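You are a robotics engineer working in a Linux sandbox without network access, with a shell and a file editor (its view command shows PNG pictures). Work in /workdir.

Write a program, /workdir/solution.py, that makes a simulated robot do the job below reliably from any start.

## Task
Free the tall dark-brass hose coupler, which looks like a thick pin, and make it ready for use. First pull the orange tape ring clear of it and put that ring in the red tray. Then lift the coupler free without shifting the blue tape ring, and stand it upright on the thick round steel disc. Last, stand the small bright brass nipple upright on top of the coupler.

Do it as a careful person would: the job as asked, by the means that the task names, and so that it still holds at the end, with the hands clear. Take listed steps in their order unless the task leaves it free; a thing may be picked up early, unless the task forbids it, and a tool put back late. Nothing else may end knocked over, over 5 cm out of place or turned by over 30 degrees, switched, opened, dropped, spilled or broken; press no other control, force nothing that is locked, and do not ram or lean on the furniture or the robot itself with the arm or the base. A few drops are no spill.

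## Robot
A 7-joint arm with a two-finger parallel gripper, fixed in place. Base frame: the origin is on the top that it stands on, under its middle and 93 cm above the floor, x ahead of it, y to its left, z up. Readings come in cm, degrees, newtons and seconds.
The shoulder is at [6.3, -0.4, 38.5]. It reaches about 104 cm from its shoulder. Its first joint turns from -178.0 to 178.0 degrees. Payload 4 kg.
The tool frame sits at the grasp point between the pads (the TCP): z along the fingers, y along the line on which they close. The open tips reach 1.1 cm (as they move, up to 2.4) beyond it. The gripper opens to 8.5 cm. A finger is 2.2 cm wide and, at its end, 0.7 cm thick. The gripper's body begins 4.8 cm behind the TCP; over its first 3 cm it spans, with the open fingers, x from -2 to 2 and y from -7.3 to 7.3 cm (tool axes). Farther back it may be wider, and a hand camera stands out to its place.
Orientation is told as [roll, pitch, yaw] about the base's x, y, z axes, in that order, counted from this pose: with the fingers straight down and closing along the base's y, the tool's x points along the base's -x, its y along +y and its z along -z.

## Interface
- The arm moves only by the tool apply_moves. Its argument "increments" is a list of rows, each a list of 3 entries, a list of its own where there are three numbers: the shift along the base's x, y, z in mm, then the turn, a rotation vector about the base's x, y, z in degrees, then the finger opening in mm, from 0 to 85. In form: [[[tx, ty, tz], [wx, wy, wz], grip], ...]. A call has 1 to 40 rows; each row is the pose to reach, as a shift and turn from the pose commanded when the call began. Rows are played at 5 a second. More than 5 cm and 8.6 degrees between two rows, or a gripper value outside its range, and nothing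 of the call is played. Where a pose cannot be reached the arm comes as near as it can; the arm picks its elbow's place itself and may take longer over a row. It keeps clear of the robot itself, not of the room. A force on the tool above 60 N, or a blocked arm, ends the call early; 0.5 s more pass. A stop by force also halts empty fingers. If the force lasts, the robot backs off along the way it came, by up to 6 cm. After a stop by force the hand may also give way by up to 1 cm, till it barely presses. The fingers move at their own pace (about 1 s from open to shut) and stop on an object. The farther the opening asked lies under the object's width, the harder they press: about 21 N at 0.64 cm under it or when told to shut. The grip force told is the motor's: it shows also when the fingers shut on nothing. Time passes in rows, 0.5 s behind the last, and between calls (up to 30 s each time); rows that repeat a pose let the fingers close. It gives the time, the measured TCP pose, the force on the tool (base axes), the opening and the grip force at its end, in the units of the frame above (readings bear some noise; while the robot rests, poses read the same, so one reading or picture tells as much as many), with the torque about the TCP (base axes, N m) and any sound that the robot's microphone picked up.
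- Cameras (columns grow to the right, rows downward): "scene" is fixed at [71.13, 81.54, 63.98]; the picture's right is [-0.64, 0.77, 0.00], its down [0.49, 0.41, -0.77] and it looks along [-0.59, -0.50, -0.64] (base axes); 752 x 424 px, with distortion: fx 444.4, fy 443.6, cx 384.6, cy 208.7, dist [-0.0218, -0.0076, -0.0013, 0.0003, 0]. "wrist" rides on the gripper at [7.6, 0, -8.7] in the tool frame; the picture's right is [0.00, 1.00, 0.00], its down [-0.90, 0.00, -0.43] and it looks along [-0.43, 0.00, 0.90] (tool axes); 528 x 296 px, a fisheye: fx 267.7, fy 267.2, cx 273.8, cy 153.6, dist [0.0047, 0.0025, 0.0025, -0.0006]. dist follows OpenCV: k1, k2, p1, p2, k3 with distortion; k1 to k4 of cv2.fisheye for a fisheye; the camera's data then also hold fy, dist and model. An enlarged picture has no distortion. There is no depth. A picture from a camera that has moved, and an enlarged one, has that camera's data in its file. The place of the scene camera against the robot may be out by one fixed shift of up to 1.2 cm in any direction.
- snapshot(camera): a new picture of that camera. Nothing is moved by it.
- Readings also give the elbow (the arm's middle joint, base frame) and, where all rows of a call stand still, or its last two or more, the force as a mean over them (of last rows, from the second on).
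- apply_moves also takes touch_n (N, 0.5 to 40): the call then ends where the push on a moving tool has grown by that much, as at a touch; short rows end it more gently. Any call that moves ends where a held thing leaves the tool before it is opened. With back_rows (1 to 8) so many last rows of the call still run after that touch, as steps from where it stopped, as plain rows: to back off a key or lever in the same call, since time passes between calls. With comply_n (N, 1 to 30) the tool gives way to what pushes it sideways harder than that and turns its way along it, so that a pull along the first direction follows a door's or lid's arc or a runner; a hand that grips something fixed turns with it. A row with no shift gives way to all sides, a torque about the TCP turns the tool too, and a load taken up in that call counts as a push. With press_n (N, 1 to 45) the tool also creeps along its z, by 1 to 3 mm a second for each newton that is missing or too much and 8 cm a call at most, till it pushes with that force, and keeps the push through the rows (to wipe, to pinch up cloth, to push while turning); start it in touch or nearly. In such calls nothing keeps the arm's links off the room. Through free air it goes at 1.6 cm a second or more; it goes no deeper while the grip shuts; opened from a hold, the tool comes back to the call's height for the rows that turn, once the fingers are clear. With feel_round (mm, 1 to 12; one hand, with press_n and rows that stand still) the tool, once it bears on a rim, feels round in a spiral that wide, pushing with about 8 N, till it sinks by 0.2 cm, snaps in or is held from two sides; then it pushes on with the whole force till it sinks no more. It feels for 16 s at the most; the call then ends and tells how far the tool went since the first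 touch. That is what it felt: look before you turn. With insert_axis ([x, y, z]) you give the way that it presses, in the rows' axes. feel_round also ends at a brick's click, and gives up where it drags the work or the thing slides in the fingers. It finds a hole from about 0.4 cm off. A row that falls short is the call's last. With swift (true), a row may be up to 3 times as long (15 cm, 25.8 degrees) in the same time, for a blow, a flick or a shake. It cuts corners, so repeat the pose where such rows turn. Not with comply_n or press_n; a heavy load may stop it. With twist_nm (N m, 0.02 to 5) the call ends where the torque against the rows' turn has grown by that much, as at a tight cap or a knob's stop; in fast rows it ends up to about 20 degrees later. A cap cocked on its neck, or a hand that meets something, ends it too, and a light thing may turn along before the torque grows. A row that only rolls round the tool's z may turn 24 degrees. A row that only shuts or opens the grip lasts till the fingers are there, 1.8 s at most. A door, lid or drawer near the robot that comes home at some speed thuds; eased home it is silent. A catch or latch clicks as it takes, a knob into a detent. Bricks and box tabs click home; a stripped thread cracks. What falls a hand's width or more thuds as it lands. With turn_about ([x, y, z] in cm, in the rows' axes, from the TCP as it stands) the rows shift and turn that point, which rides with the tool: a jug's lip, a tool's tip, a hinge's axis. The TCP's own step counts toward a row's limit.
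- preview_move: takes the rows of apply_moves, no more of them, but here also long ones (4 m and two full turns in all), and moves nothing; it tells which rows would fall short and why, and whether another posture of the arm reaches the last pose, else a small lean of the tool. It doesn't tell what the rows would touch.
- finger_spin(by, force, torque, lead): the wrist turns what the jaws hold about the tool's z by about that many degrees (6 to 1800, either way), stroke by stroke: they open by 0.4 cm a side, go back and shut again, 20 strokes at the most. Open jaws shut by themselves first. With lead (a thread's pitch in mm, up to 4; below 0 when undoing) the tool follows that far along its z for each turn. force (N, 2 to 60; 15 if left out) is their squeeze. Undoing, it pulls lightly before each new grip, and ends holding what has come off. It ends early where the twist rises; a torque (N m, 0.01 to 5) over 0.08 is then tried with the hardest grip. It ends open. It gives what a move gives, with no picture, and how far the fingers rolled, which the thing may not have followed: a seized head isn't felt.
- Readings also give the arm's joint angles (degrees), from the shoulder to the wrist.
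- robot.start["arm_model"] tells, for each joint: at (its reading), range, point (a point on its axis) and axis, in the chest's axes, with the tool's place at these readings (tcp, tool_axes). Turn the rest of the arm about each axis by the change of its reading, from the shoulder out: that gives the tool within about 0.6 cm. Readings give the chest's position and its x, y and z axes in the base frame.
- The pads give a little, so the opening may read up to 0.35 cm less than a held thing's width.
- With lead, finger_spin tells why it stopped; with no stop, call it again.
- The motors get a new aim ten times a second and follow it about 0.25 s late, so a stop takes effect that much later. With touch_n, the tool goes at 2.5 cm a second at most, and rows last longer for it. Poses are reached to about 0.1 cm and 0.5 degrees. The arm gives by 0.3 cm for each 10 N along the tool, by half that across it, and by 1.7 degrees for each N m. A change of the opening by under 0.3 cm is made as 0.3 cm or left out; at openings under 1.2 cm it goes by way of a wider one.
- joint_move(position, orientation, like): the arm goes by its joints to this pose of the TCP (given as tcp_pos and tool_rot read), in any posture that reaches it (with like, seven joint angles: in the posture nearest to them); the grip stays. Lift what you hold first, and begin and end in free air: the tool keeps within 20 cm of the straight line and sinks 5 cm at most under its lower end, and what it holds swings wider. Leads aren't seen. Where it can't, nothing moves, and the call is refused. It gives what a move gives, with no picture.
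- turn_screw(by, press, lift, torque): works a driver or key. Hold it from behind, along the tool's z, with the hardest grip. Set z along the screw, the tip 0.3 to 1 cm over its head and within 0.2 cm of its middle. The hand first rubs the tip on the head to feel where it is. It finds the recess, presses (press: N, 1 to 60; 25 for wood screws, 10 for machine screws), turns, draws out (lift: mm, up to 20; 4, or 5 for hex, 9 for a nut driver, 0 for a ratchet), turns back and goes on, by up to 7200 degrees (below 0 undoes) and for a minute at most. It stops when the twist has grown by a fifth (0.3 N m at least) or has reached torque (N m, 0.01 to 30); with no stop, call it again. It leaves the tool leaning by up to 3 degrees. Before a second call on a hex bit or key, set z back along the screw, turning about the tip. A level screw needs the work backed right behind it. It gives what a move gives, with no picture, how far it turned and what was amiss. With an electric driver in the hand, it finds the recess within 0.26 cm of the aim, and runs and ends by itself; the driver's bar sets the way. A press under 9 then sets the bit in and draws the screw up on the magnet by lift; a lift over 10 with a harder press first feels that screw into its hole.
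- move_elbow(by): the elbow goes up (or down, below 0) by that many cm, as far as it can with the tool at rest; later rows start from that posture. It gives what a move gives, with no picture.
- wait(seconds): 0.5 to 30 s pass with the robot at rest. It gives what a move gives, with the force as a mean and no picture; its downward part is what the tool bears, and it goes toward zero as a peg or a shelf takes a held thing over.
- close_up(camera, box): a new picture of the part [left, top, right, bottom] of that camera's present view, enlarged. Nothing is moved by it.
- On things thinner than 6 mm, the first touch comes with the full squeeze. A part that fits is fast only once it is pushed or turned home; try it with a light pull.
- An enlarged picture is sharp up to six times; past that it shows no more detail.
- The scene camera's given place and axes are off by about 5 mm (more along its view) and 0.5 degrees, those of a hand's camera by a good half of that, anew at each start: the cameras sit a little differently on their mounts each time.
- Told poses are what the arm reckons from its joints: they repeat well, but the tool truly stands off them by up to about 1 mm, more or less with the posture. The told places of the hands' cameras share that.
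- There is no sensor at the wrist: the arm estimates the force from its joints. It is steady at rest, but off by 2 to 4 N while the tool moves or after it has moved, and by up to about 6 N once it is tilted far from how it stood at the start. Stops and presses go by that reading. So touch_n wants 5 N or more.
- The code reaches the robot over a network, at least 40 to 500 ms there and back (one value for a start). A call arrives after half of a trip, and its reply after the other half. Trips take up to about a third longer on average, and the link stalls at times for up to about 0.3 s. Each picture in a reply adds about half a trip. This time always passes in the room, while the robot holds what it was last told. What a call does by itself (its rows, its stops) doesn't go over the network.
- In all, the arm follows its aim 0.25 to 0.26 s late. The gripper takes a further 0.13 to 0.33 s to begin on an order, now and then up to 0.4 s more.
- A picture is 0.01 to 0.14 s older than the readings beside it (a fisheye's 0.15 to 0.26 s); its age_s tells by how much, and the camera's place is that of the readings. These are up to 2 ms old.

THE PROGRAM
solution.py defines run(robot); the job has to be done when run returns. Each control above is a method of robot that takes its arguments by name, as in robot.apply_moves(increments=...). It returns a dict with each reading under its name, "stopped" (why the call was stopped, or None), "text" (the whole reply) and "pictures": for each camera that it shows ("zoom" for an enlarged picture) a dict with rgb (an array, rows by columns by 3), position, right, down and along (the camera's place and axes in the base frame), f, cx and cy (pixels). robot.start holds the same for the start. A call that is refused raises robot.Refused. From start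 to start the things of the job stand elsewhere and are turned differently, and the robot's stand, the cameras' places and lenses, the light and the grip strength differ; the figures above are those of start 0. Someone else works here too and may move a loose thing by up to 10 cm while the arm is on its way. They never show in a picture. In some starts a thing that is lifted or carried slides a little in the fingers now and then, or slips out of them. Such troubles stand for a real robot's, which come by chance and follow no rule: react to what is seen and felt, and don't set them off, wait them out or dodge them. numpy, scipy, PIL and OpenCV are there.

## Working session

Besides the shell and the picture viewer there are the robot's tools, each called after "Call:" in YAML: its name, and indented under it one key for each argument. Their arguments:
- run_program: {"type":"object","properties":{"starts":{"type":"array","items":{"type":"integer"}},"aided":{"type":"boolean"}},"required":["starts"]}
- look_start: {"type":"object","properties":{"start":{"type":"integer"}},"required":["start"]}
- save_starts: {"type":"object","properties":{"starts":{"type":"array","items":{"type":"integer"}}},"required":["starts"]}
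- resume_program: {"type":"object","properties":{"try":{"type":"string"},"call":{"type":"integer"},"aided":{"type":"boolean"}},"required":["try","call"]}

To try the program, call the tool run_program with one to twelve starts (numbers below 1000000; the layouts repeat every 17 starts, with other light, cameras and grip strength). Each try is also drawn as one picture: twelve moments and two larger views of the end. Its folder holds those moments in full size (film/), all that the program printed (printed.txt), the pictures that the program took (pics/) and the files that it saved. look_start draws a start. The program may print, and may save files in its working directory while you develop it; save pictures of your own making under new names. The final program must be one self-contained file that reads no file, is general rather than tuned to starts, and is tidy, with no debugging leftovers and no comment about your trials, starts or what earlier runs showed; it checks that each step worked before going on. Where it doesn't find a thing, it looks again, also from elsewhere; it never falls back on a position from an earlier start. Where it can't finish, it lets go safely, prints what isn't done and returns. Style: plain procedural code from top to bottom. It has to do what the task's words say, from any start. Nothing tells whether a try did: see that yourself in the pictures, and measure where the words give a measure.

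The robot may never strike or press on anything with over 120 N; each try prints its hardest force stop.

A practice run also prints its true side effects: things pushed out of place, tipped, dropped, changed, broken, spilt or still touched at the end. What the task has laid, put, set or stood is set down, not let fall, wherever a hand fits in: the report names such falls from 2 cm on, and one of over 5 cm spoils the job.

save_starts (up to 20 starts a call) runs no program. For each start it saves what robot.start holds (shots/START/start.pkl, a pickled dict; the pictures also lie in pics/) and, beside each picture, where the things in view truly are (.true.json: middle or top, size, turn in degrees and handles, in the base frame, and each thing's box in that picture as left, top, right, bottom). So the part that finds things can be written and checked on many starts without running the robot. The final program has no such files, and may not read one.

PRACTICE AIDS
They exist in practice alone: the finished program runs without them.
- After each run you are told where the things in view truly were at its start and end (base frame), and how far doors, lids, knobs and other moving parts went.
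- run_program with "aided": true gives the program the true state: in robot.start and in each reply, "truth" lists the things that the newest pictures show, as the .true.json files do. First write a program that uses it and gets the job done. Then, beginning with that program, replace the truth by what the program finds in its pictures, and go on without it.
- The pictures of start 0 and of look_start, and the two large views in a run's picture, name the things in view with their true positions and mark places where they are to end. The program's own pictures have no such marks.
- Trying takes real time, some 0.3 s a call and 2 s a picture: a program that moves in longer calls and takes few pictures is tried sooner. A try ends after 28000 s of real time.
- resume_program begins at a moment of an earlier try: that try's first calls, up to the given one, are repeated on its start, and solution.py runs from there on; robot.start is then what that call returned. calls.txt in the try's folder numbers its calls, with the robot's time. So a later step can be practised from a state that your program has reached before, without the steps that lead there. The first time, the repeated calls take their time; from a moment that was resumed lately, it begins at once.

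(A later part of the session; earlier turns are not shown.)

```bash
cd /workdir && ls && cat mk.sh && wc -l src/*.py && cat src/a_shapes.py src/c_motion.py
```

```text
core.py
drop.py
dv.py
ed.py
exp1.py
harness.py
info.py
lg.sh
m.png
m0.png
m1.png
m2.png
mk.sh
mont.py
nv.py
nv2.py
nv3.py
pics
pl.py
refit.py
runs
rv.py
shots
solution.py
src
src_v1
start0
t1.py
t2.py
t3.py
t4.py
t5.py
t6.py
t7.py
t8.py
t9.py
#!/bin/bash
cd /workdir; cat src/a_shapes.py src/b_vision.py src/c_motion.py src/d_look.py src/e_plan.py src/f_job.py > core.py
if [ -n "$1" ]; then cat core.py "$@" > solution.py; else cp core.py solution.py; fi
  239 src/a_shapes.py
  154 src/b_vision.py
  161 src/c_motion.py
  219 src/d_look.py
  136 src/e_plan.py
  194 src/f_job.py
 1103 total
"""Frees the hose coupler from its tape rings, stands it on the steel disc and tops it with the nipple.

Lengths are in cm and angles in degrees, in the base frame. The pose of a thing is (foot, axes): the middle
of its foot and a matrix whose last column is its own axis. A stance of the hand is [x, y, z, heading, lean]:
the fingers close along a level line and lean towards the heading, with the hand camera on the far side.
"""
from functools import lru_cache
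from itertools import product

import cv2
import numpy as np
from scipy.spatial.transform import Rotation

UP = np.array([0.0, 0.0, 1.0])
MAT = 0.3           # thickness of the mat on the bench
TRAY_FLOOR = 0.35
WRIST = 30.95       # from the middle of the wrist to the TCP
ARM = 70.5          # from the shoulder to the middle of the wrist, with the elbow still a little bent
HOVER = 5.0         # how far short of a grasp the hand stops to look
LOOK = 20.0         # height of the TCP for an overview
CARRY = 4.3         # least height of a load on its way
CLUTTER = 8.3       # height up to which other things may stand on the bench
GUARD = 14          # push in newtons that ends a move near things
SURE = 0.45         # quality from which a fit counts
CLEAR = 0.72        # quality from which no better fit is sought
ATTEMPTS = 24

STEPS = (("ring", "tray"), ("coupler", "disc"), ("nipple", "coupler"))
TOLERANCES = {"ring": (4.0, 2.2, 1.0), "coupler": (2.0, 2.0, 1.0), "nipple": (0.5, 0.5, 1.0)}
LEANS = {"ring": 0, "coupler": 35, "nipple": 35}            # best lean for setting a thing down
STEEPEST = {"ring": 68, "coupler": 70, "nipple": 96}        # and the greatest
SUPPORTS = {"ring": ("blue ring", "disc"), "coupler": ("blue ring", "disc"), "nipple": ("blue ring", "disc", "coupler"),
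            "blue ring": (), "tray": (), "disc": ()}
FALLS = {"ring": (20, 45, 70, 90), "coupler": (30, 65, 90), "nipple": (90, 105, 180)}
SPINS = {"ring": ([0], [0]), "blue ring": ([0], [0]), "disc": ([0], [0]), "tray": (range(-6, 7, 3), range(0, 180, 10)),
         "coupler": (range(-30, 30, 10), (0, 20, 40)), "nipple": (range(-30, 30, 10), (0, 20, 40))}


def grip(tilts, width, opening, above=0.0, at=None, beside=0.0, ends=False, bias=0.0):
    """A way to hold a thing whose tilt is in that range. The pads end this far above its foot, or else press
    on it at that height. Its axis lies beside their middle, or it is held by its ends."""
    return dict(tilts=tilts, width=width, opening=opening, above=above, at=at, beside=beside, ends=ends, bias=bias)


GRIPS = {
    "ring": [grip((0, 120), 6.4, 8.5, above=0.45),
             grip((0, 120), 0.9, 2.6, above=0.45, beside=2.72, bias=4),
             grip((0, 120), 0.9, 2.6, above=0.45, beside=-2.72, bias=4)],
    "coupler": [grip((0, 50), 2.4, 4.6, above=5.2),
                grip((50, 130), 3.0, 5.2, at=3.5),
                grip((75, 115), 7.0, 8.5, at=3.5, ends=True, bias=2)],
    "nipple": [grip((0, 50), 1.4, 3.4, above=1.08),
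               grip((50, 130), 2.2, 4.0, at=0.6),
               grip((130, 180), 2.1, 4.0, above=0.5),
               grip((75, 115), 3.0, 4.6, at=1.5, ends=True, bias=4)],
}


# ---------------------------------------------------------------- shapes

def part(sides, profile, bore=0.0, core=(0.0, 0.0), at=(0.0, 0.0)):
    """A prism or round body: profile lists (height, radius across flats), core stretches it to an oblong."""
    return sides, tuple(profile), bore, core, at


def block(x, y, z):
    core = ((x[1] - x[0]) / 2 - 0.1, (y[1] - y[0]) / 2 - 0.1)
    return part(4, [(z[0], 0.1), (z[1], 0.1)], core=core, at=(sum(x) / 2, sum(y) / 2))


SHAPES = {
    "ring": (part(24, [(0, 3.18), (1.9, 3.18)], bore=2.27),),
    "blue ring": (part(24, [(0, 3.78), (3.0, 3.78)], bore=2.72),),
    "tray": (part(24, [(0, 0.7), (0.35, 0.7)], core=(6.0, 4.0)),
             part(24, [(0, 1.0), (3.5, 1.0)], bore=0.7, core=(6.0, 4.0))),
    "disc": (part(32, [(0, 4.98), (2.8, 4.98)], bore=0.39),),
    "coupler": (part(6, [(0, 1.31), (0.1, 1.4), (4.9, 1.4), (5.0, 1.31)]),
                part(24, [(5.0, 1.19), (6.9, 1.19), (7.0, 1.1)])),
    "nipple": (part(6, [(0, 0.92), (0.1, 1.0), (0.8, 1.0), (0.9, 0.92)]),
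               part(24, [(0.9, 0.68), (1.6, 0.68), (1.8, 0.49), (2.2, 0.64), (3.0, 0.39)])),
}


def height(name):
    return SHAPES[name][-1][1][-1][0]


def radius(name):
    return max(r + core[0] for _, profile, _, core, _ in SHAPES[name] for _, r in profile)


def size(name):
    return np.hypot(radius(name), height(name) / 2)


def tip(width):
    """How far the fingertips reach beyond the TCP at this opening."""
    return np.sqrt(5.75 ** 2 - (width / 2 - 0.55) ** 2) - 3.3


def pads(width):
    w, t = width / 2, tip(width)
    return tuple(block((-1.1, 1.1), y, (t - 3.75, t)) for y in ((w, w + 0.67), (-w - 0.67, -w)))


def hand_shape(width):
    w, t = width / 2, tip(width)
    parts = [block((-2.0, 2.0), (-max(6.4, w + 3.05), max(6.4, w + 3.05)), (-8.5, -4.8)),
             part(12, [(-36.0, 4.8), (-24.0, 4.8), (-22.0, 3.8), (-8.0, 3.8)]),
             block((-5.4, -3.0), (-2.0, 2.0), (-12.5, -8.0)),
             block((3.0, 9.6), (-1.6, 1.6), (-13.0, -8.9)),
             block((3.0, 8.0), (-4.6, 4.6), (-17.5, -13.0))]
    for side in (1, -1):
        parts.append(block((-0.8, 0.8), sorted((side * (w + 0.6), side * (w + 1.4))), (t - 3.9, t - 0.5)))
        parts.append(block((-1.95, 1.95), sorted((side * w, side * (w + 3.05))), (-4.9, t - 3.9)))
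    return pads(width) + tuple(parts)


def distance(shape, points):
    """Distance of points (in the shape's own frame) from the shape, below 0 inside it."""
    nearest = np.full(points.shape[:-1], np.inf)
    for sides, profile, bore, core, at in shape:
        x, y = np.abs(points[..., 0] - at[0]) - core[0], np.abs(points[..., 1] - at[1]) - core[1]
        if sides == 4:
            out = np.maximum(x, y)
        elif sides == 6:
            out = np.maximum(x, 0.5 * x + 0.866 * y)
        else:
            out = np.hypot(np.maximum(x, 0), np.maximum(y, 0)) + np.minimum(np.maximum(x, y), 0)
        levels, radii = np.array(profile).T
        z = points[..., 2]
        across = out - np.interp(z, levels, radii)
        if bore:
            across = np.maximum(across, bore - out)
        along = np.maximum(levels[0] - z, z - levels[-1])
        outside = np.hypot(np.maximum(across, 0), np.maximum(along, 0))
        nearest = np.minimum(nearest, outside + np.minimum(np.maximum(across, along), 0))
    return nearest


@lru_cache(None)
def mesh(shape, step):
    """Samples a shape: its corners, rows of (point, normal) on its outer faces, and rows of
    (point, tangent, normal, normal) on its edges."""
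    corners, faces, edges = [], [], []
    for sides, profile, bore, core, at in shape:
        angle = np.arange(sides) * 2 * np.pi / sides
        outward = np.column_stack([np.cos(angle), np.sin(angle)])
        between = np.column_stack([np.cos(angle + np.pi / sides), np.sin(angle + np.pi / sides)])
        loop = [(profile[0][0], bore), *profile, (profile[-1][0], bore), (profile[0][0], bore)]
        rims = [np.column_stack([at + np.sign(between) * core + between * r / np.cos(np.pi / sides), [z] * sides])
                for z, r in loop]
        normals = [np.column_stack([outward * rise, [-widening] * sides]) / np.hypot(rise, widening)
                   for rise, widening in np.diff(loop, axis=0)]
        corners += rims[1:-2]
        for j in range(len(normals) - (not bore)):
            low, high = rims[j], rims[j + 1]
            for k in range(sides):
                dither = (0.5 + k * 0.618) % 1
                lines = [(low[k], high[k], normals[j][k], normals[j][(k + 1) % sides])]
                if bore or j:
                    lines.append((low[k - 1], low[k], normals[j][k], normals[j - 1][k]))
                for a, b, n, m in lines:
                    count = int(np.linalg.norm(b - a) / step + dither) if n @ m < 0.999 else 0
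                    edges += [(a + (b - a) * (i + 0.5) / count, (b - a) / np.linalg.norm(b - a), n, m)
                              for i in range(count)]
                rows = int(np.linalg.norm(high[k] - low[k]) / step + dither) if j < len(normals) - 1 else 0
                for u in (np.arange(rows) + 0.5) / max(rows, 1):
                    a, b = low[k - 1] + u * (high[k - 1] - low[k - 1]), low[k] + u * (high[k] - low[k])
                    count = int(np.linalg.norm(b - a) / step + (dither + 7.3 * u) % 1)
                    faces += [(a + (b - a) * (i + 0.5) / count, normals[j][k]) for i in range(count)]
    return np.vstack(corners), np.array(faces), np.array(edges)


def turn(vector):
    return Rotation.from_rotvec(np.asarray(vector, float), degrees=True).as_matrix()


def to_base(pose, points):
    return pose[0] + points @ pose[1].T


def to_own(pose, points):
    return (points - pose[0]) @ pose[1]


def tilt(pose):
    return np.degrees(np.arccos(np.clip(pose[1][2, 2], -1, 1)))


def standing(pose):
    """Whether the thing's axis is plumb, either way up."""
    return not 8 < tilt(pose) < 172


def middle(name, pose):
    return to_base(pose, UP * height(name) / 2)


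def corners(name, pose):
    return to_base(pose, mesh(SHAPES[name], 1.0)[0])


def turned(name, pose, vector):
    """The pose after a turn about the thing's middle."""
    axes = turn(vector) @ pose[1]
    return middle(name, pose) - axes[:, 2] * height(name) / 2, axes


def resting(name, axes, spot):
    """The pose with the thing's middle over the spot and its lowest point level with it."""
    pose = np.zeros(3), axes
    return spot - (*middle(name, pose)[:2], corners(name, pose)[:, 2].min()), axes


def toppled(name, slant, spot):
    """The poses in which the thing may rest on the spot with this tilt."""
    return [resting(name, turn(UP * yaw) @ turn([0, slant, 0]), spot) for yaw in range(0, 360 if slant < 180 else 60, 15)]


def direction(heading):
    return np.array([np.cos(np.radians(heading)), np.sin(np.radians(heading)), 0.0])


def bearing(vector):
    return np.degrees(np.arctan2(vector[1], vector[0]))


def wrap(angle):
    return (angle + 180) % 360 - 180


def grid(reach, step, axes=np.eye(3)[:2]):
    """Shifts along the given axes, in even steps, that fill a disc or a ball."""
    line = np.arange(-round(reach / step), round(reach / step) + 1) * step
    shifts = np.stack(np.meshgrid(*[line] * len(axes)), axis=-1).reshape(-1, len(axes))
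    return shifts[np.linalg.norm(shifts, axis=1) <= reach + 1e-6] @ axes


# ---------------------------------------------------------------- moving the hand

def tool_pose(stance):
    ahead, lean = direction(stance[3]), np.radians(stance[4])
    x, z = np.cos(lean) * ahead + np.sin(lean) * UP, np.sin(lean) * ahead - np.cos(lean) * UP
    return np.array(stance[:3], float), np.column_stack([x, np.cross(z, x), z])


def shifted(stance, shift):
    return stance + (*shift, 0, 0)


def backed_off(stance):
    return shifted(stance, -HOVER * tool_pose(stance)[1][:, 2])


def wrist_offset(job, stance):
    return to_base(tool_pose(stance), -WRIST * UP) - job["shoulder"]


def reachable(job, stance):
    wrist = wrist_offset(job, stance)
    return 28 < np.linalg.norm(wrist) < ARM and abs(stance[3] - bearing(wrist)) < 168


def route(job, start, target, spacing, angle):
    """Evenly spaced stances from the start to the target, drawn towards the robot where they are out of reach."""
    change = target - start
    path = np.linspace(start, target, int(max(np.hypot(*change[:2]) / spacing, np.hypot(*change[3:]) / angle)) + 2)
    for stance in path[1:-1]:
        wrist = wrist_offset(job, stance)
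        stance[:3] -= 1.1 * max(np.linalg.norm(wrist) - ARM, 0) * direction(bearing(wrist))
    return path


def note(job, reading):
    """Takes in a reading: where the hand is, and where the thing in it is or was lost."""
    axes = Rotation.from_euler("xyz", reading["tool_rot"], degrees=True).as_matrix() * (-1, 1, -1)
    heading = job["stance"][3] + wrap(bearing(axes[:, 1]) + 90 - job["stance"][3])
    job["stance"] = np.array([*reading["tcp_pos"], heading, np.degrees(np.arctan2(axes[2, 0], -axes[2, 2]))])
    job["tool"], job["width"], job["joints"] = (job["stance"][:3], axes), reading["grip_width"], reading["joint angles"]
    if job["held"]:
        name, in_hand = job["held"]
        pose = to_base(job["tool"], in_hand[0]), axes @ in_hand[1]
        if job["width"] < job["grip"] + 0.3 or "left the tool" in str(reading["stopped"]):
            job["held"], pose = None, resting(name, pose[1], middle(name, pose) * (1, 1, 0) + MAT * UP)
        job["things"][name] = pose


def subdivide(start, stances, pace):
    path = [start]
    for stance in stances:
        change = stance - path[-1]
        count = int(np.ceil(max(np.linalg.norm(change[:3]) / pace, np.linalg.norm(change[3:]) / 7.5)))
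        path += list(np.linspace(path[-1], stance, count + 1)[1:])
    return path[1:] + [stances[-1]]


def rows(job, stances):
    position, axes = job["tool"]
    return [[(10 * (p - position)).tolist(), Rotation.from_matrix(a @ axes.T).as_rotvec(degrees=True).tolist(),
             round(10 * job["grip"], 1)] for p, a in map(tool_pose, stances)]


def move(job, stances, touch=None, pace=3.0):
    """Goes through the stances. False where the hand was stopped, fell short or lost what it held."""
    path, held = subdivide(job["stance"], stances, pace), job["held"]
    guard = {"touch_n": touch} if touch else {}
    for first in range(0, len(path), 22):
        leg = path[first:first + 22]
        reply = job["robot"].apply_moves(increments=rows(job, leg), **guard)
        note(job, reply)
        miss, slack = leg[-1] - job["stance"], 1 if first + 22 >= len(path) else 2
        arrived = np.linalg.norm(miss[:3]) < 0.4 * slack and np.linalg.norm(miss[3:]) < 2.5
        if reply["stopped"] or not arrived or held and not job["held"]:
            return False
    return True


def set_grip(job, opening):
    job["grip"] = max(float(opening), 0.0)
    note(job, job["robot"].apply_moves(increments=[[[0, 0, 0], [0, 0, 0], round(10 * job["grip"], 1)]] * 4))


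def rest(job):
    note(job, job["robot"].wait(seconds=0.5))


def straighten(job):
    """Brings the empty arm back to its plain posture where the elbow or the wrist has swung far round."""
    if abs(job["joints"][2]) > 50 or abs(job["joints"][4]) > 90:
        outward = bearing(job["stance"][:3] - job["shoulder"])
        stance = np.array([*(job["shoulder"] + 50 * direction(outward))[:2], 32, outward, 0])
        if move(job, [shifted(job["stance"], (stance[2] - job["stance"][2]) * UP)], GUARD) or job["stance"][2] > 26:
            angles = Rotation.from_matrix(tool_pose(stance)[1] * (-1, 1, -1)).as_euler("xyz", degrees=True)
            reply = job["robot"].joint_move(position=stance[:3].tolist(), orientation=angles.tolist(),
                                            like=[outward, 30, 0, 90, 0, 60, 0])
            job["stance"] = stance
            note(job, reply)


def arm_can_do(job, stances):
    path = [job["stance"]]
    for stance in stances:
        path += list(route(job, path[-1], stance, 50, 30)[1:])
    return "short by" not in job["robot"].preview_move(increments=rows(job, path[1:41]))["text"]


def surface(shape):
    outline, faces, _ = mesh(shape, 1.0)
    return np.vstack([outline, faces[:, 0]])


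def hand_points(stance, width):
    points = to_base(tool_pose(stance), surface(hand_shape(round(width, 1))))
    return points[points[:, 2] < points[:, 2].min() + 15]


def gaps(job, points, left_out):
    """For each known thing, how near the points come to it."""
    return np.array([distance(SHAPES[name], to_own(pose, points)).min(axis=-1)
                     for name, pose in job["things"].items() if name != left_out])


def in_clutter(job, points):
    """Which points may lie in something else: low, off the known things, and never seen before bare bench."""
    doubtful = points[..., 2] < CLUTTER
    for name, pose in job["things"].items():
        doubtful &= np.linalg.norm((points - middle(name, pose))[..., :2], axis=-1) > radius(name) + 1
    for pic in job["views"]:
        doubtful[doubtful] = ~read(colour_mask(pic, "bare"), project(pic, points[doubtful]))
    return doubtful


def safe_height(job, stance):
    """The height of the TCP from which upwards the hand and its load are clear of everything."""
    stance = shifted(stance, -stance[2] * UP)
    points, name = hand_points(stance, job["width"]), None
    floor, margin = (CARRY, 1.0) if job["held"] else (CLUTTER + 2, 2.5)
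    if job["held"]:
        name, in_hand = job["held"]
        points = np.vstack([points, to_base(tool_pose(stance), to_base(in_hand, surface(SHAPES[name])))])
    levels = np.arange(floor, 16, 0.5) - points[:, 2].min()
    raised = points + levels[:, None, None] * UP
    blocked = (gaps(job, raised, name) < margin).any(axis=0) | (in_clutter(job, raised).sum(axis=1) > 12)
    return max([levels[0], *(levels[blocked] + 0.5)])


def travel(job, target):
    """Goes up, across and down to the target. A load is carried no higher than it has to be."""
    path = route(job, job["stance"], target, 1.5 if job["held"] else 3.0, 7)
    needed = np.pad([safe_height(job, stance) for stance in path], 1, "edge")
    needed = np.max([needed[:-2], needed[1:-1], needed[2:]], axis=0)
    bound = [0, -1] if job["held"] else slice(None)
    needed[bound] = np.maximum(needed[bound], path[bound, 2])
    path[:, 2] = np.minimum(np.maximum.accumulate(needed), np.maximum.accumulate(needed[::-1])[::-1])
    if job["held"]:
        return move(job, [*path, target], GUARD)
    return move(job, list(path)) and move(job, [target], GUARD)
```

```bash
cd /workdir && cat src/e_plan.py src/f_job.py
```

```text
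# ---------------------------------------------------------------- choosing grips

def cost_of(option):
    return option[0]


def awkwardness(job, name, stance, width, opening):
    """How close the hand comes to anything at this stance and on its way there. Infinite where it can't be."""
    if not (reachable(job, stance) and reachable(job, backed_off(stance))):
        return np.inf
    points = np.vstack([hand_points(stance, width), hand_points(stance, opening),
                        hand_points(backed_off(stance), opening)])
    room = np.append(gaps(job, points, name), points[:, 2].min())
    if room.min() < 0.1:
        return np.inf
    return 2 * np.sum(np.maximum(1.5 - room, 0) ** 2) + np.sum(CLUTTER - points[in_clutter(job, points), 2]) / 40


def upright_lean(grasp):
    """The lean of the hand at which the thing in it stands upright."""
    x, _, z = grasp["in hand"][1][:, 2]
    return np.degrees(np.arctan2(x, -z))


def goal_spot(job, goal):
    return job["things"][goal][0] + UP * (TRAY_FLOOR if goal == "tray" else height(goal))


def placing(name, grasp, heading, lean, spot):
    """The stance in which the held thing rests on the spot."""
    axes = tool_pose([0, 0, 0, heading, lean])[1]
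    foot = resting(name, axes @ grasp["in hand"][1], spot)[0]
    return np.array([*(foot - axes @ grasp["in hand"][0]), heading, lean])


def plan_place(job, name, grasp, lean, spots, present):
    """The best stance to set the thing on one of the spots, with its cost, for a hand now at the present heading.
    A thing that is laid on its side should leave room for the grip that will stand it up."""
    best = np.inf, None
    for spot in spots:
        outward = bearing(spot - job["shoulder"])
        headings = outward + np.arange(-150, 151, 10)
        biases = np.abs(headings - present) / 90 + np.abs(headings - outward) * (1 / 150 + max(lean - 35, 0) / 1000)
        for bias, heading in sorted(zip(biases, headings)):
            if bias >= best[0]:
                break
            stance = placing(name, grasp, heading, lean, spot)
            cost = bias + awkwardness(job, name, stance, grasp["width"], grasp["opening"])
            axis = tool_pose(stance)[1] @ grasp["in hand"][1][:, 2]
            if cost < best[0] and axis[2] < 0.7:
                swing = wrap(bearing(axis) - outward)
                regrasp = np.array([*(spot + 3.5 * UP), outward + swing, STEEPEST[name] - 105])
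                cost += abs(swing) / 45 + min(awkwardness(job, name, regrasp, 3.0, 5.0), 12)
            best = min(best, (cost, stance), key=cost_of)
    return best


def taking(name, pose, grasp, heading, lean):
    """The stance in which the grasp takes the thing, and the pose that the thing then has in the hand."""
    axes = tool_pose([0, 0, 0, heading, lean])[1]
    x, _, z = pose[1][:, 2] @ axes
    along = grasp["at"] or grasp["above"] + 1.1 * abs(x) - grasp["depth"] * z
    on_pads = grasp["aside"], grasp["beside"], tip(grasp["width"]) - grasp["depth"]
    position = to_base(pose, along * UP) - axes @ on_pads
    return np.array([*position, heading, lean]), (to_own((position, axes), pose[0]), axes.T @ pose[1])


def grasps(job, name):
    """All ways to take the thing as it stands or lies, with the pads clear of what it rests on."""
    pose = job["things"][name]
    outward, floor = bearing(pose[0] - job["shoulder"]), corners(name, pose)[:, 2].min()
    for kind in GRIPS[name]:
        if not kind["tilts"][0] <= tilt(pose) <= kind["tilts"][1]:
            continue
        sides = bearing(pose[1][:, 2]) - outward + 90 * kind["ends"] + np.array([0, 180])
        swings = np.arange(-150, 151, 15) if standing(pose) else wrap(sides)
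        depths, asides = (1.0, 0.6, 0.3), (0,)
        if kind["at"]:
            depths, asides = (1.0, 0.7, 0.55, 0.42, 0.33), (0, -0.4, 0.4, -0.68, 0.68)
        for swing, lean, depth, aside in product(swings, range(-40, 61, 2 if kind["at"] else 5), depths, asides):
            bias = kind["bias"] + abs(swing) / 90 + 2 * (2 - depth - min(depth, 1.1 - abs(aside)))
            grasp = dict(kind, depth=depth, aside=aside, bias=bias)
            grasp["stance"], grasp["in hand"] = taking(name, pose, grasp, outward + swing, lean)
            drop = tip(kind["width"]) * np.cos(np.radians(lean)) + 1.1 * abs(np.sin(np.radians(lean)))
            if grasp["stance"][2] - drop > floor + 0.11 and reachable(job, grasp["stance"]):
                yield grasp


def free_spots(job, name):
    """A few places on the bare mat with room for the thing."""
    foot = job["things"][name][0]
    spots = foot * (1, 1, 0) + MAT * UP + grid(35, 1.0)
    spots = spots[np.abs(np.linalg.norm((spots - job["shoulder"])[:, :2], axis=1) - 56) < 12]
    around = grid(size(name) + 3, 0.7)
    bare = np.any([read(colour_mask(view, "mat"), project(view, spots[:, None] + around))
                   for view in job["views"][-4:]], axis=0)
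    nearness = size(name) + 3.5 - np.linalg.norm(around, axis=1)
    merit = -(~bare * nearness ** 2).mean(axis=1) - 0.002 * np.linalg.norm(spots - foot, axis=1)
    merit[gaps(job, spots[:, None] + UP, name).min(axis=0) < size(name) + 1] = -np.inf
    chosen = []
    while len(chosen) < 3 and merit.max(initial=-np.inf) > -1.5:
        chosen.append(spots[merit.argmax()])
        merit[np.linalg.norm(spots - chosen[-1], axis=1) < 3] = -np.inf
    return chosen


def final_leans(name, grasp, slant):
    """The leans within the hand's range at which the held thing is tilted by the slant."""
    if grasp["ends"]:
        return [grasp["stance"][4]] if slant else []
    leans = {wrap(upright_lean(grasp) + side * slant) for side in (1, -1)}
    return [lean for lean in leans if -45 <= lean <= STEEPEST[name]]


def plan_pick(job, name, spots, slant):
    """The best grasp with which the thing can also be set on one of the spots, tilted by the slant."""
    pose, possible, plans = job["things"][name], [], []
    options = [(grasp["bias"] + abs(lean - (20 if slant else LEANS[name])) / 12, dict(grasp, lean=lean))
               for grasp in grasps(job, name) for lean in final_leans(name, grasp, slant)]
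    for bias, grasp in sorted(options, key=cost_of):
        if len(possible) == 200:
            break
        if distance(SHAPES[name], to_own(pose, hand_points(grasp["stance"], grasp["opening"]))).min() > 0.3:
            cost = bias + awkwardness(job, name, grasp["stance"], grasp["width"], grasp["opening"])
            possible += [(cost, grasp)] if np.isfinite(cost) else []
    for cost, grasp in sorted(possible, key=cost_of)[:40]:
        if len(plans) < 6:
            more, final = plan_place(job, name, grasp, grasp["lean"], spots, grasp["stance"][3])
            plans += [(cost + more, final, grasp)] if np.isfinite(more) else []
    for _, final, grasp in sorted(plans, key=cost_of):
        stance = grasp["stance"]
        if arm_can_do(job, [backed_off(stance), stance, shifted(stance, 6 * UP), shifted(final, 3 * UP), final]):
            return grasp
    return None


# ---------------------------------------------------------------- the job

def let_go(job, opening):
    job["held"] = None
    set_grip(job, opening)
    move(job, [backed_off(job["stance"])], GUARD)
    rest(job)


def pick(job, name, grasp):
    """Takes the thing, after a last look at it from close by."""
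    planned = middle(name, job["things"][name])
    set_grip(job, grasp["opening"])
    if not travel(job, backed_off(grasp["stance"])):
        return False
    rest(job)
    if not track(job, name, 1.2) or np.linalg.norm(middle(name, job["things"][name]) - planned) > 1.2:
        return False
    pose, (heading, lean) = job["things"][name], grasp["stance"][3:]
    if not standing(pose):
        heading += wrap(2 * (bearing(pose[1][:, 2]) + 90 * grasp["ends"] - heading)) / 2
    stance = taking(name, pose, grasp, heading, lean)[0]
    if not move(job, [backed_off(stance), stance], 9, pace=0.5):
        if np.linalg.norm(job["stance"][:3] - stance[:3]) > 0.5:
            let_go(job, grasp["opening"])
            return False
        move(job, [shifted(job["stance"], 0.2 * UP)])
    set_grip(job, grasp["width"] - 1.2)
    job["done"].discard(name)
    if not -0.8 < job["width"] - grasp["width"] < 1.1:
        let_go(job, grasp["opening"])
        return False
    centred = to_own(job["tool"], middle(name, pose)) * (1, 0, 1) + (0, grasp["beside"], 0)
    axes = job["tool"][1].T @ pose[1]
    grasp["in hand"] = centred - axes[:, 2] * height(name) / 2, axes
    job["held"] = name, grasp["in hand"]
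    return True


def check_hold(job, grasp):
    """Measures how the thing sits in the fingers, as it may have slid."""
    name, axes = job["held"][0], job["tool"][1]
    pose = job["things"][name]
    pic, others = picture(job, "wrist", middle(name, pose), size(name) + 0.8), occluders(job, name)
    if pic is None:
        return
    shifts = grid(0.9, 0.1, axes.T[[0, 2]])
    for vectors in (np.outer(SPINS[name][0], pose[1][:, 2]), np.outer(range(-18, 19, 6), axes[:, 1])):
        pose = best_fit(pic, name, [turned(name, pose, vector) for vector in vectors], others, 0.08, shifts)[0]
    pose, quality = refine(pic, name, SHAPES[name], pose, others, [0.3] * 3 + [3.0] * 3, 0.2)
    if accept(job, name, pose, quality):
        grasp["in hand"] = to_own(job["tool"], pose[0]), axes.T @ pose[1]
        job["held"] = name, grasp["in hand"]


def lower(job, stance):
    """Carries the held thing over the stance and lowers it until it bears on something at about that height."""
    if not travel(job, shifted(stance, UP)):
        return False
    for _ in range(4):
        before = job["stance"][2]
        if move(job, [shifted(stance, -0.8 * UP)], 6, pace=0.2) or not job["held"]:
            return False
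        if job["stance"][2] - stance[2] < 0.35 or before - job["stance"][2] < 0.1:
            return job["stance"][2] - stance[2] < 0.9
    return False


def place(job, grasp, goal):
    """Carries the held thing to its goal, looks at both again from close by, and sets it down upright."""
    name = job["held"][0]
    for _ in range(5):
        spot = goal_spot(job, goal)
        stance = plan_place(job, name, grasp, upright_lean(grasp), [spot], job["stance"][3])[1]
        if stance is None or not job["held"]:
            return False
        waiting = np.array([*(stance[:3] - 3.5 * direction(stance[3])), stance[3], np.clip(stance[4], 0, 45)])
        waiting[2] = max(stance[2] + 1.5, safe_height(job, waiting), safe_height(job, stance))
        if not travel(job, waiting):
            continue
        rest(job)
        if not (search(job, "wrist", goal) or find(job, goal)) or tilt(job["things"][goal]) > 10:
            return False
        if job["held"] and np.linalg.norm(goal_spot(job, goal) - spot) < 1.5:
            check_hold(job, grasp)
            if lower(job, placing(name, grasp, stance[3], upright_lean(grasp), goal_spot(job, goal))):
                return True
    return False


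def put_aside(job, grasp, lean):
    """Lowers the held thing onto a free part of the mat, else back where it was taken from, else straight down."""
    name = job["held"][0]
    aside = plan_place(job, name, grasp, lean, free_spots(job, name), job["stance"][3])[1]
    if not any(job["held"] and lower(job, stance) for stance in (aside, grasp["stance"]) if stance is not None):
        set_down(job)


def set_down(job):
    if job["held"]:
        lowest = corners(job["held"][0], job["things"][job["held"][0]])[:, 2].min()
        move(job, [shifted(job["stance"], -(lowest + 0.3) * UP)], 6, pace=0.3)


def in_place(job, name, goal):
    known = job["things"]
    if name not in known or goal not in known:
        return False
    offset = to_own((goal_spot(job, goal), known[goal][1]), known[name][0])
    return tilt(known[name]) < 10 and np.all(np.abs(offset) < TOLERANCES[name])


def transfer(job, name, goal):
    """One attempt at a step. False where there is no direct way to the goal: the thing is then, if it can be
    taken at all, stood or laid on the mat for the next attempt."""
    straighten(job)
    if not (find(job, goal) and find(job, name)) or tilt(job["things"][goal]) > 10:
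        return False
    known = job["things"]
    for other in [other for other in known if other not in (name, goal)]:
        if np.linalg.norm(known[other][0] - known[name][0]) < radius(other) + 6:
            search(job, "wrist", other)
    grasp = direct = plan_pick(job, name, [goal_spot(job, goal)], 0)
    if not direct:
        spots = free_spots(job, name)
        grasp = plan_pick(job, name, spots, 0) or plan_pick(job, name, spots, min(tilt(known[name]), 100))
    if grasp and pick(job, name, grasp):
        placed = direct and place(job, grasp, goal)
        if job["held"] and not placed:
            put_aside(job, grasp, grasp["stance"][4] if direct else grasp["lean"])
        let_go(job, grasp["opening"])
        if placed and (track(job, name, 1.0) or find(job, name)) and in_place(job, name, goal):
            job["done"].add(name)
    return direct is not None


def undone(job):
    return [(name, goal) for name, goal in STEPS if not (name in job["done"] and in_place(job, name, goal))]


def survey(job):
    """Finds the things. The coupler and the blue ring are taken to be under the orange ring until they are seen."""
    calibrated = calibrate(job)
    for name in ("tray", "ring", "disc", "nipple"):
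        search(job, "scene", name)
    if not find(job, "ring"):
        return False
    if not calibrated:
        calibrate(job)
    foot, axes = job["things"]["ring"]
    job["things"]["coupler"] = job["things"]["blue ring"] = foot - height("blue ring") * UP, axes
    return True


def inspect(job):
    """Looks once more at all that was set down."""
    for names in (("coupler", "nipple", "disc"), ("ring", "tray")):
        looking = look_at(job, job["things"][names[0]][0], leans=(45, 35, 25))
        for name in names:
            if not (looking and search(job, "wrist", name) or find(job, name)):
                job["done"].discard(name)


def work(job):
    """Attempts the first step that isn't done until all are, or until several in a row find no direct way."""
    dead_ends = 0
    for _ in range(ATTEMPTS):
        dead_ends = 0 if transfer(job, *undone(job)[0]) else dead_ends + 1
        if not undone(job):
            inspect(job)
        if not undone(job) or dead_ends == 5:
            return


def run(robot):
    start = robot.start
    shoulder = np.array(start["chest position"]) + start["arm_model"]["point"][1] @ np.array(start["chest axes"])
    heading = bearing(start["tcp_pos"] - shoulder) + start["joint angles"][6]
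    job = {"robot": robot, "shoulder": shoulder, "stance": np.array([0, 0, 0, heading, 0]), "grip": 8.5,
           "held": None, "things": {}, "views": [], "done": set(), "camera error": np.zeros(3)}
    note(job, start)
    job["first tool"] = job["tool"]
    try:
        if survey(job):
            work(job)
    except robot.Refused as refusal:
        print(f"The robot refused a call: {refusal}")
        if job["held"]:
            set_down(job)
            let_go(job, min(job["width"] + 2, 8.5))
    move(job, [shifted(job["stance"], max(LOOK + 5 - job["stance"][2], 0) * UP)], GUARD)
    for name, goal in undone(job):
        print(f"Not done: the {name} is not set down on the {goal}.")
```

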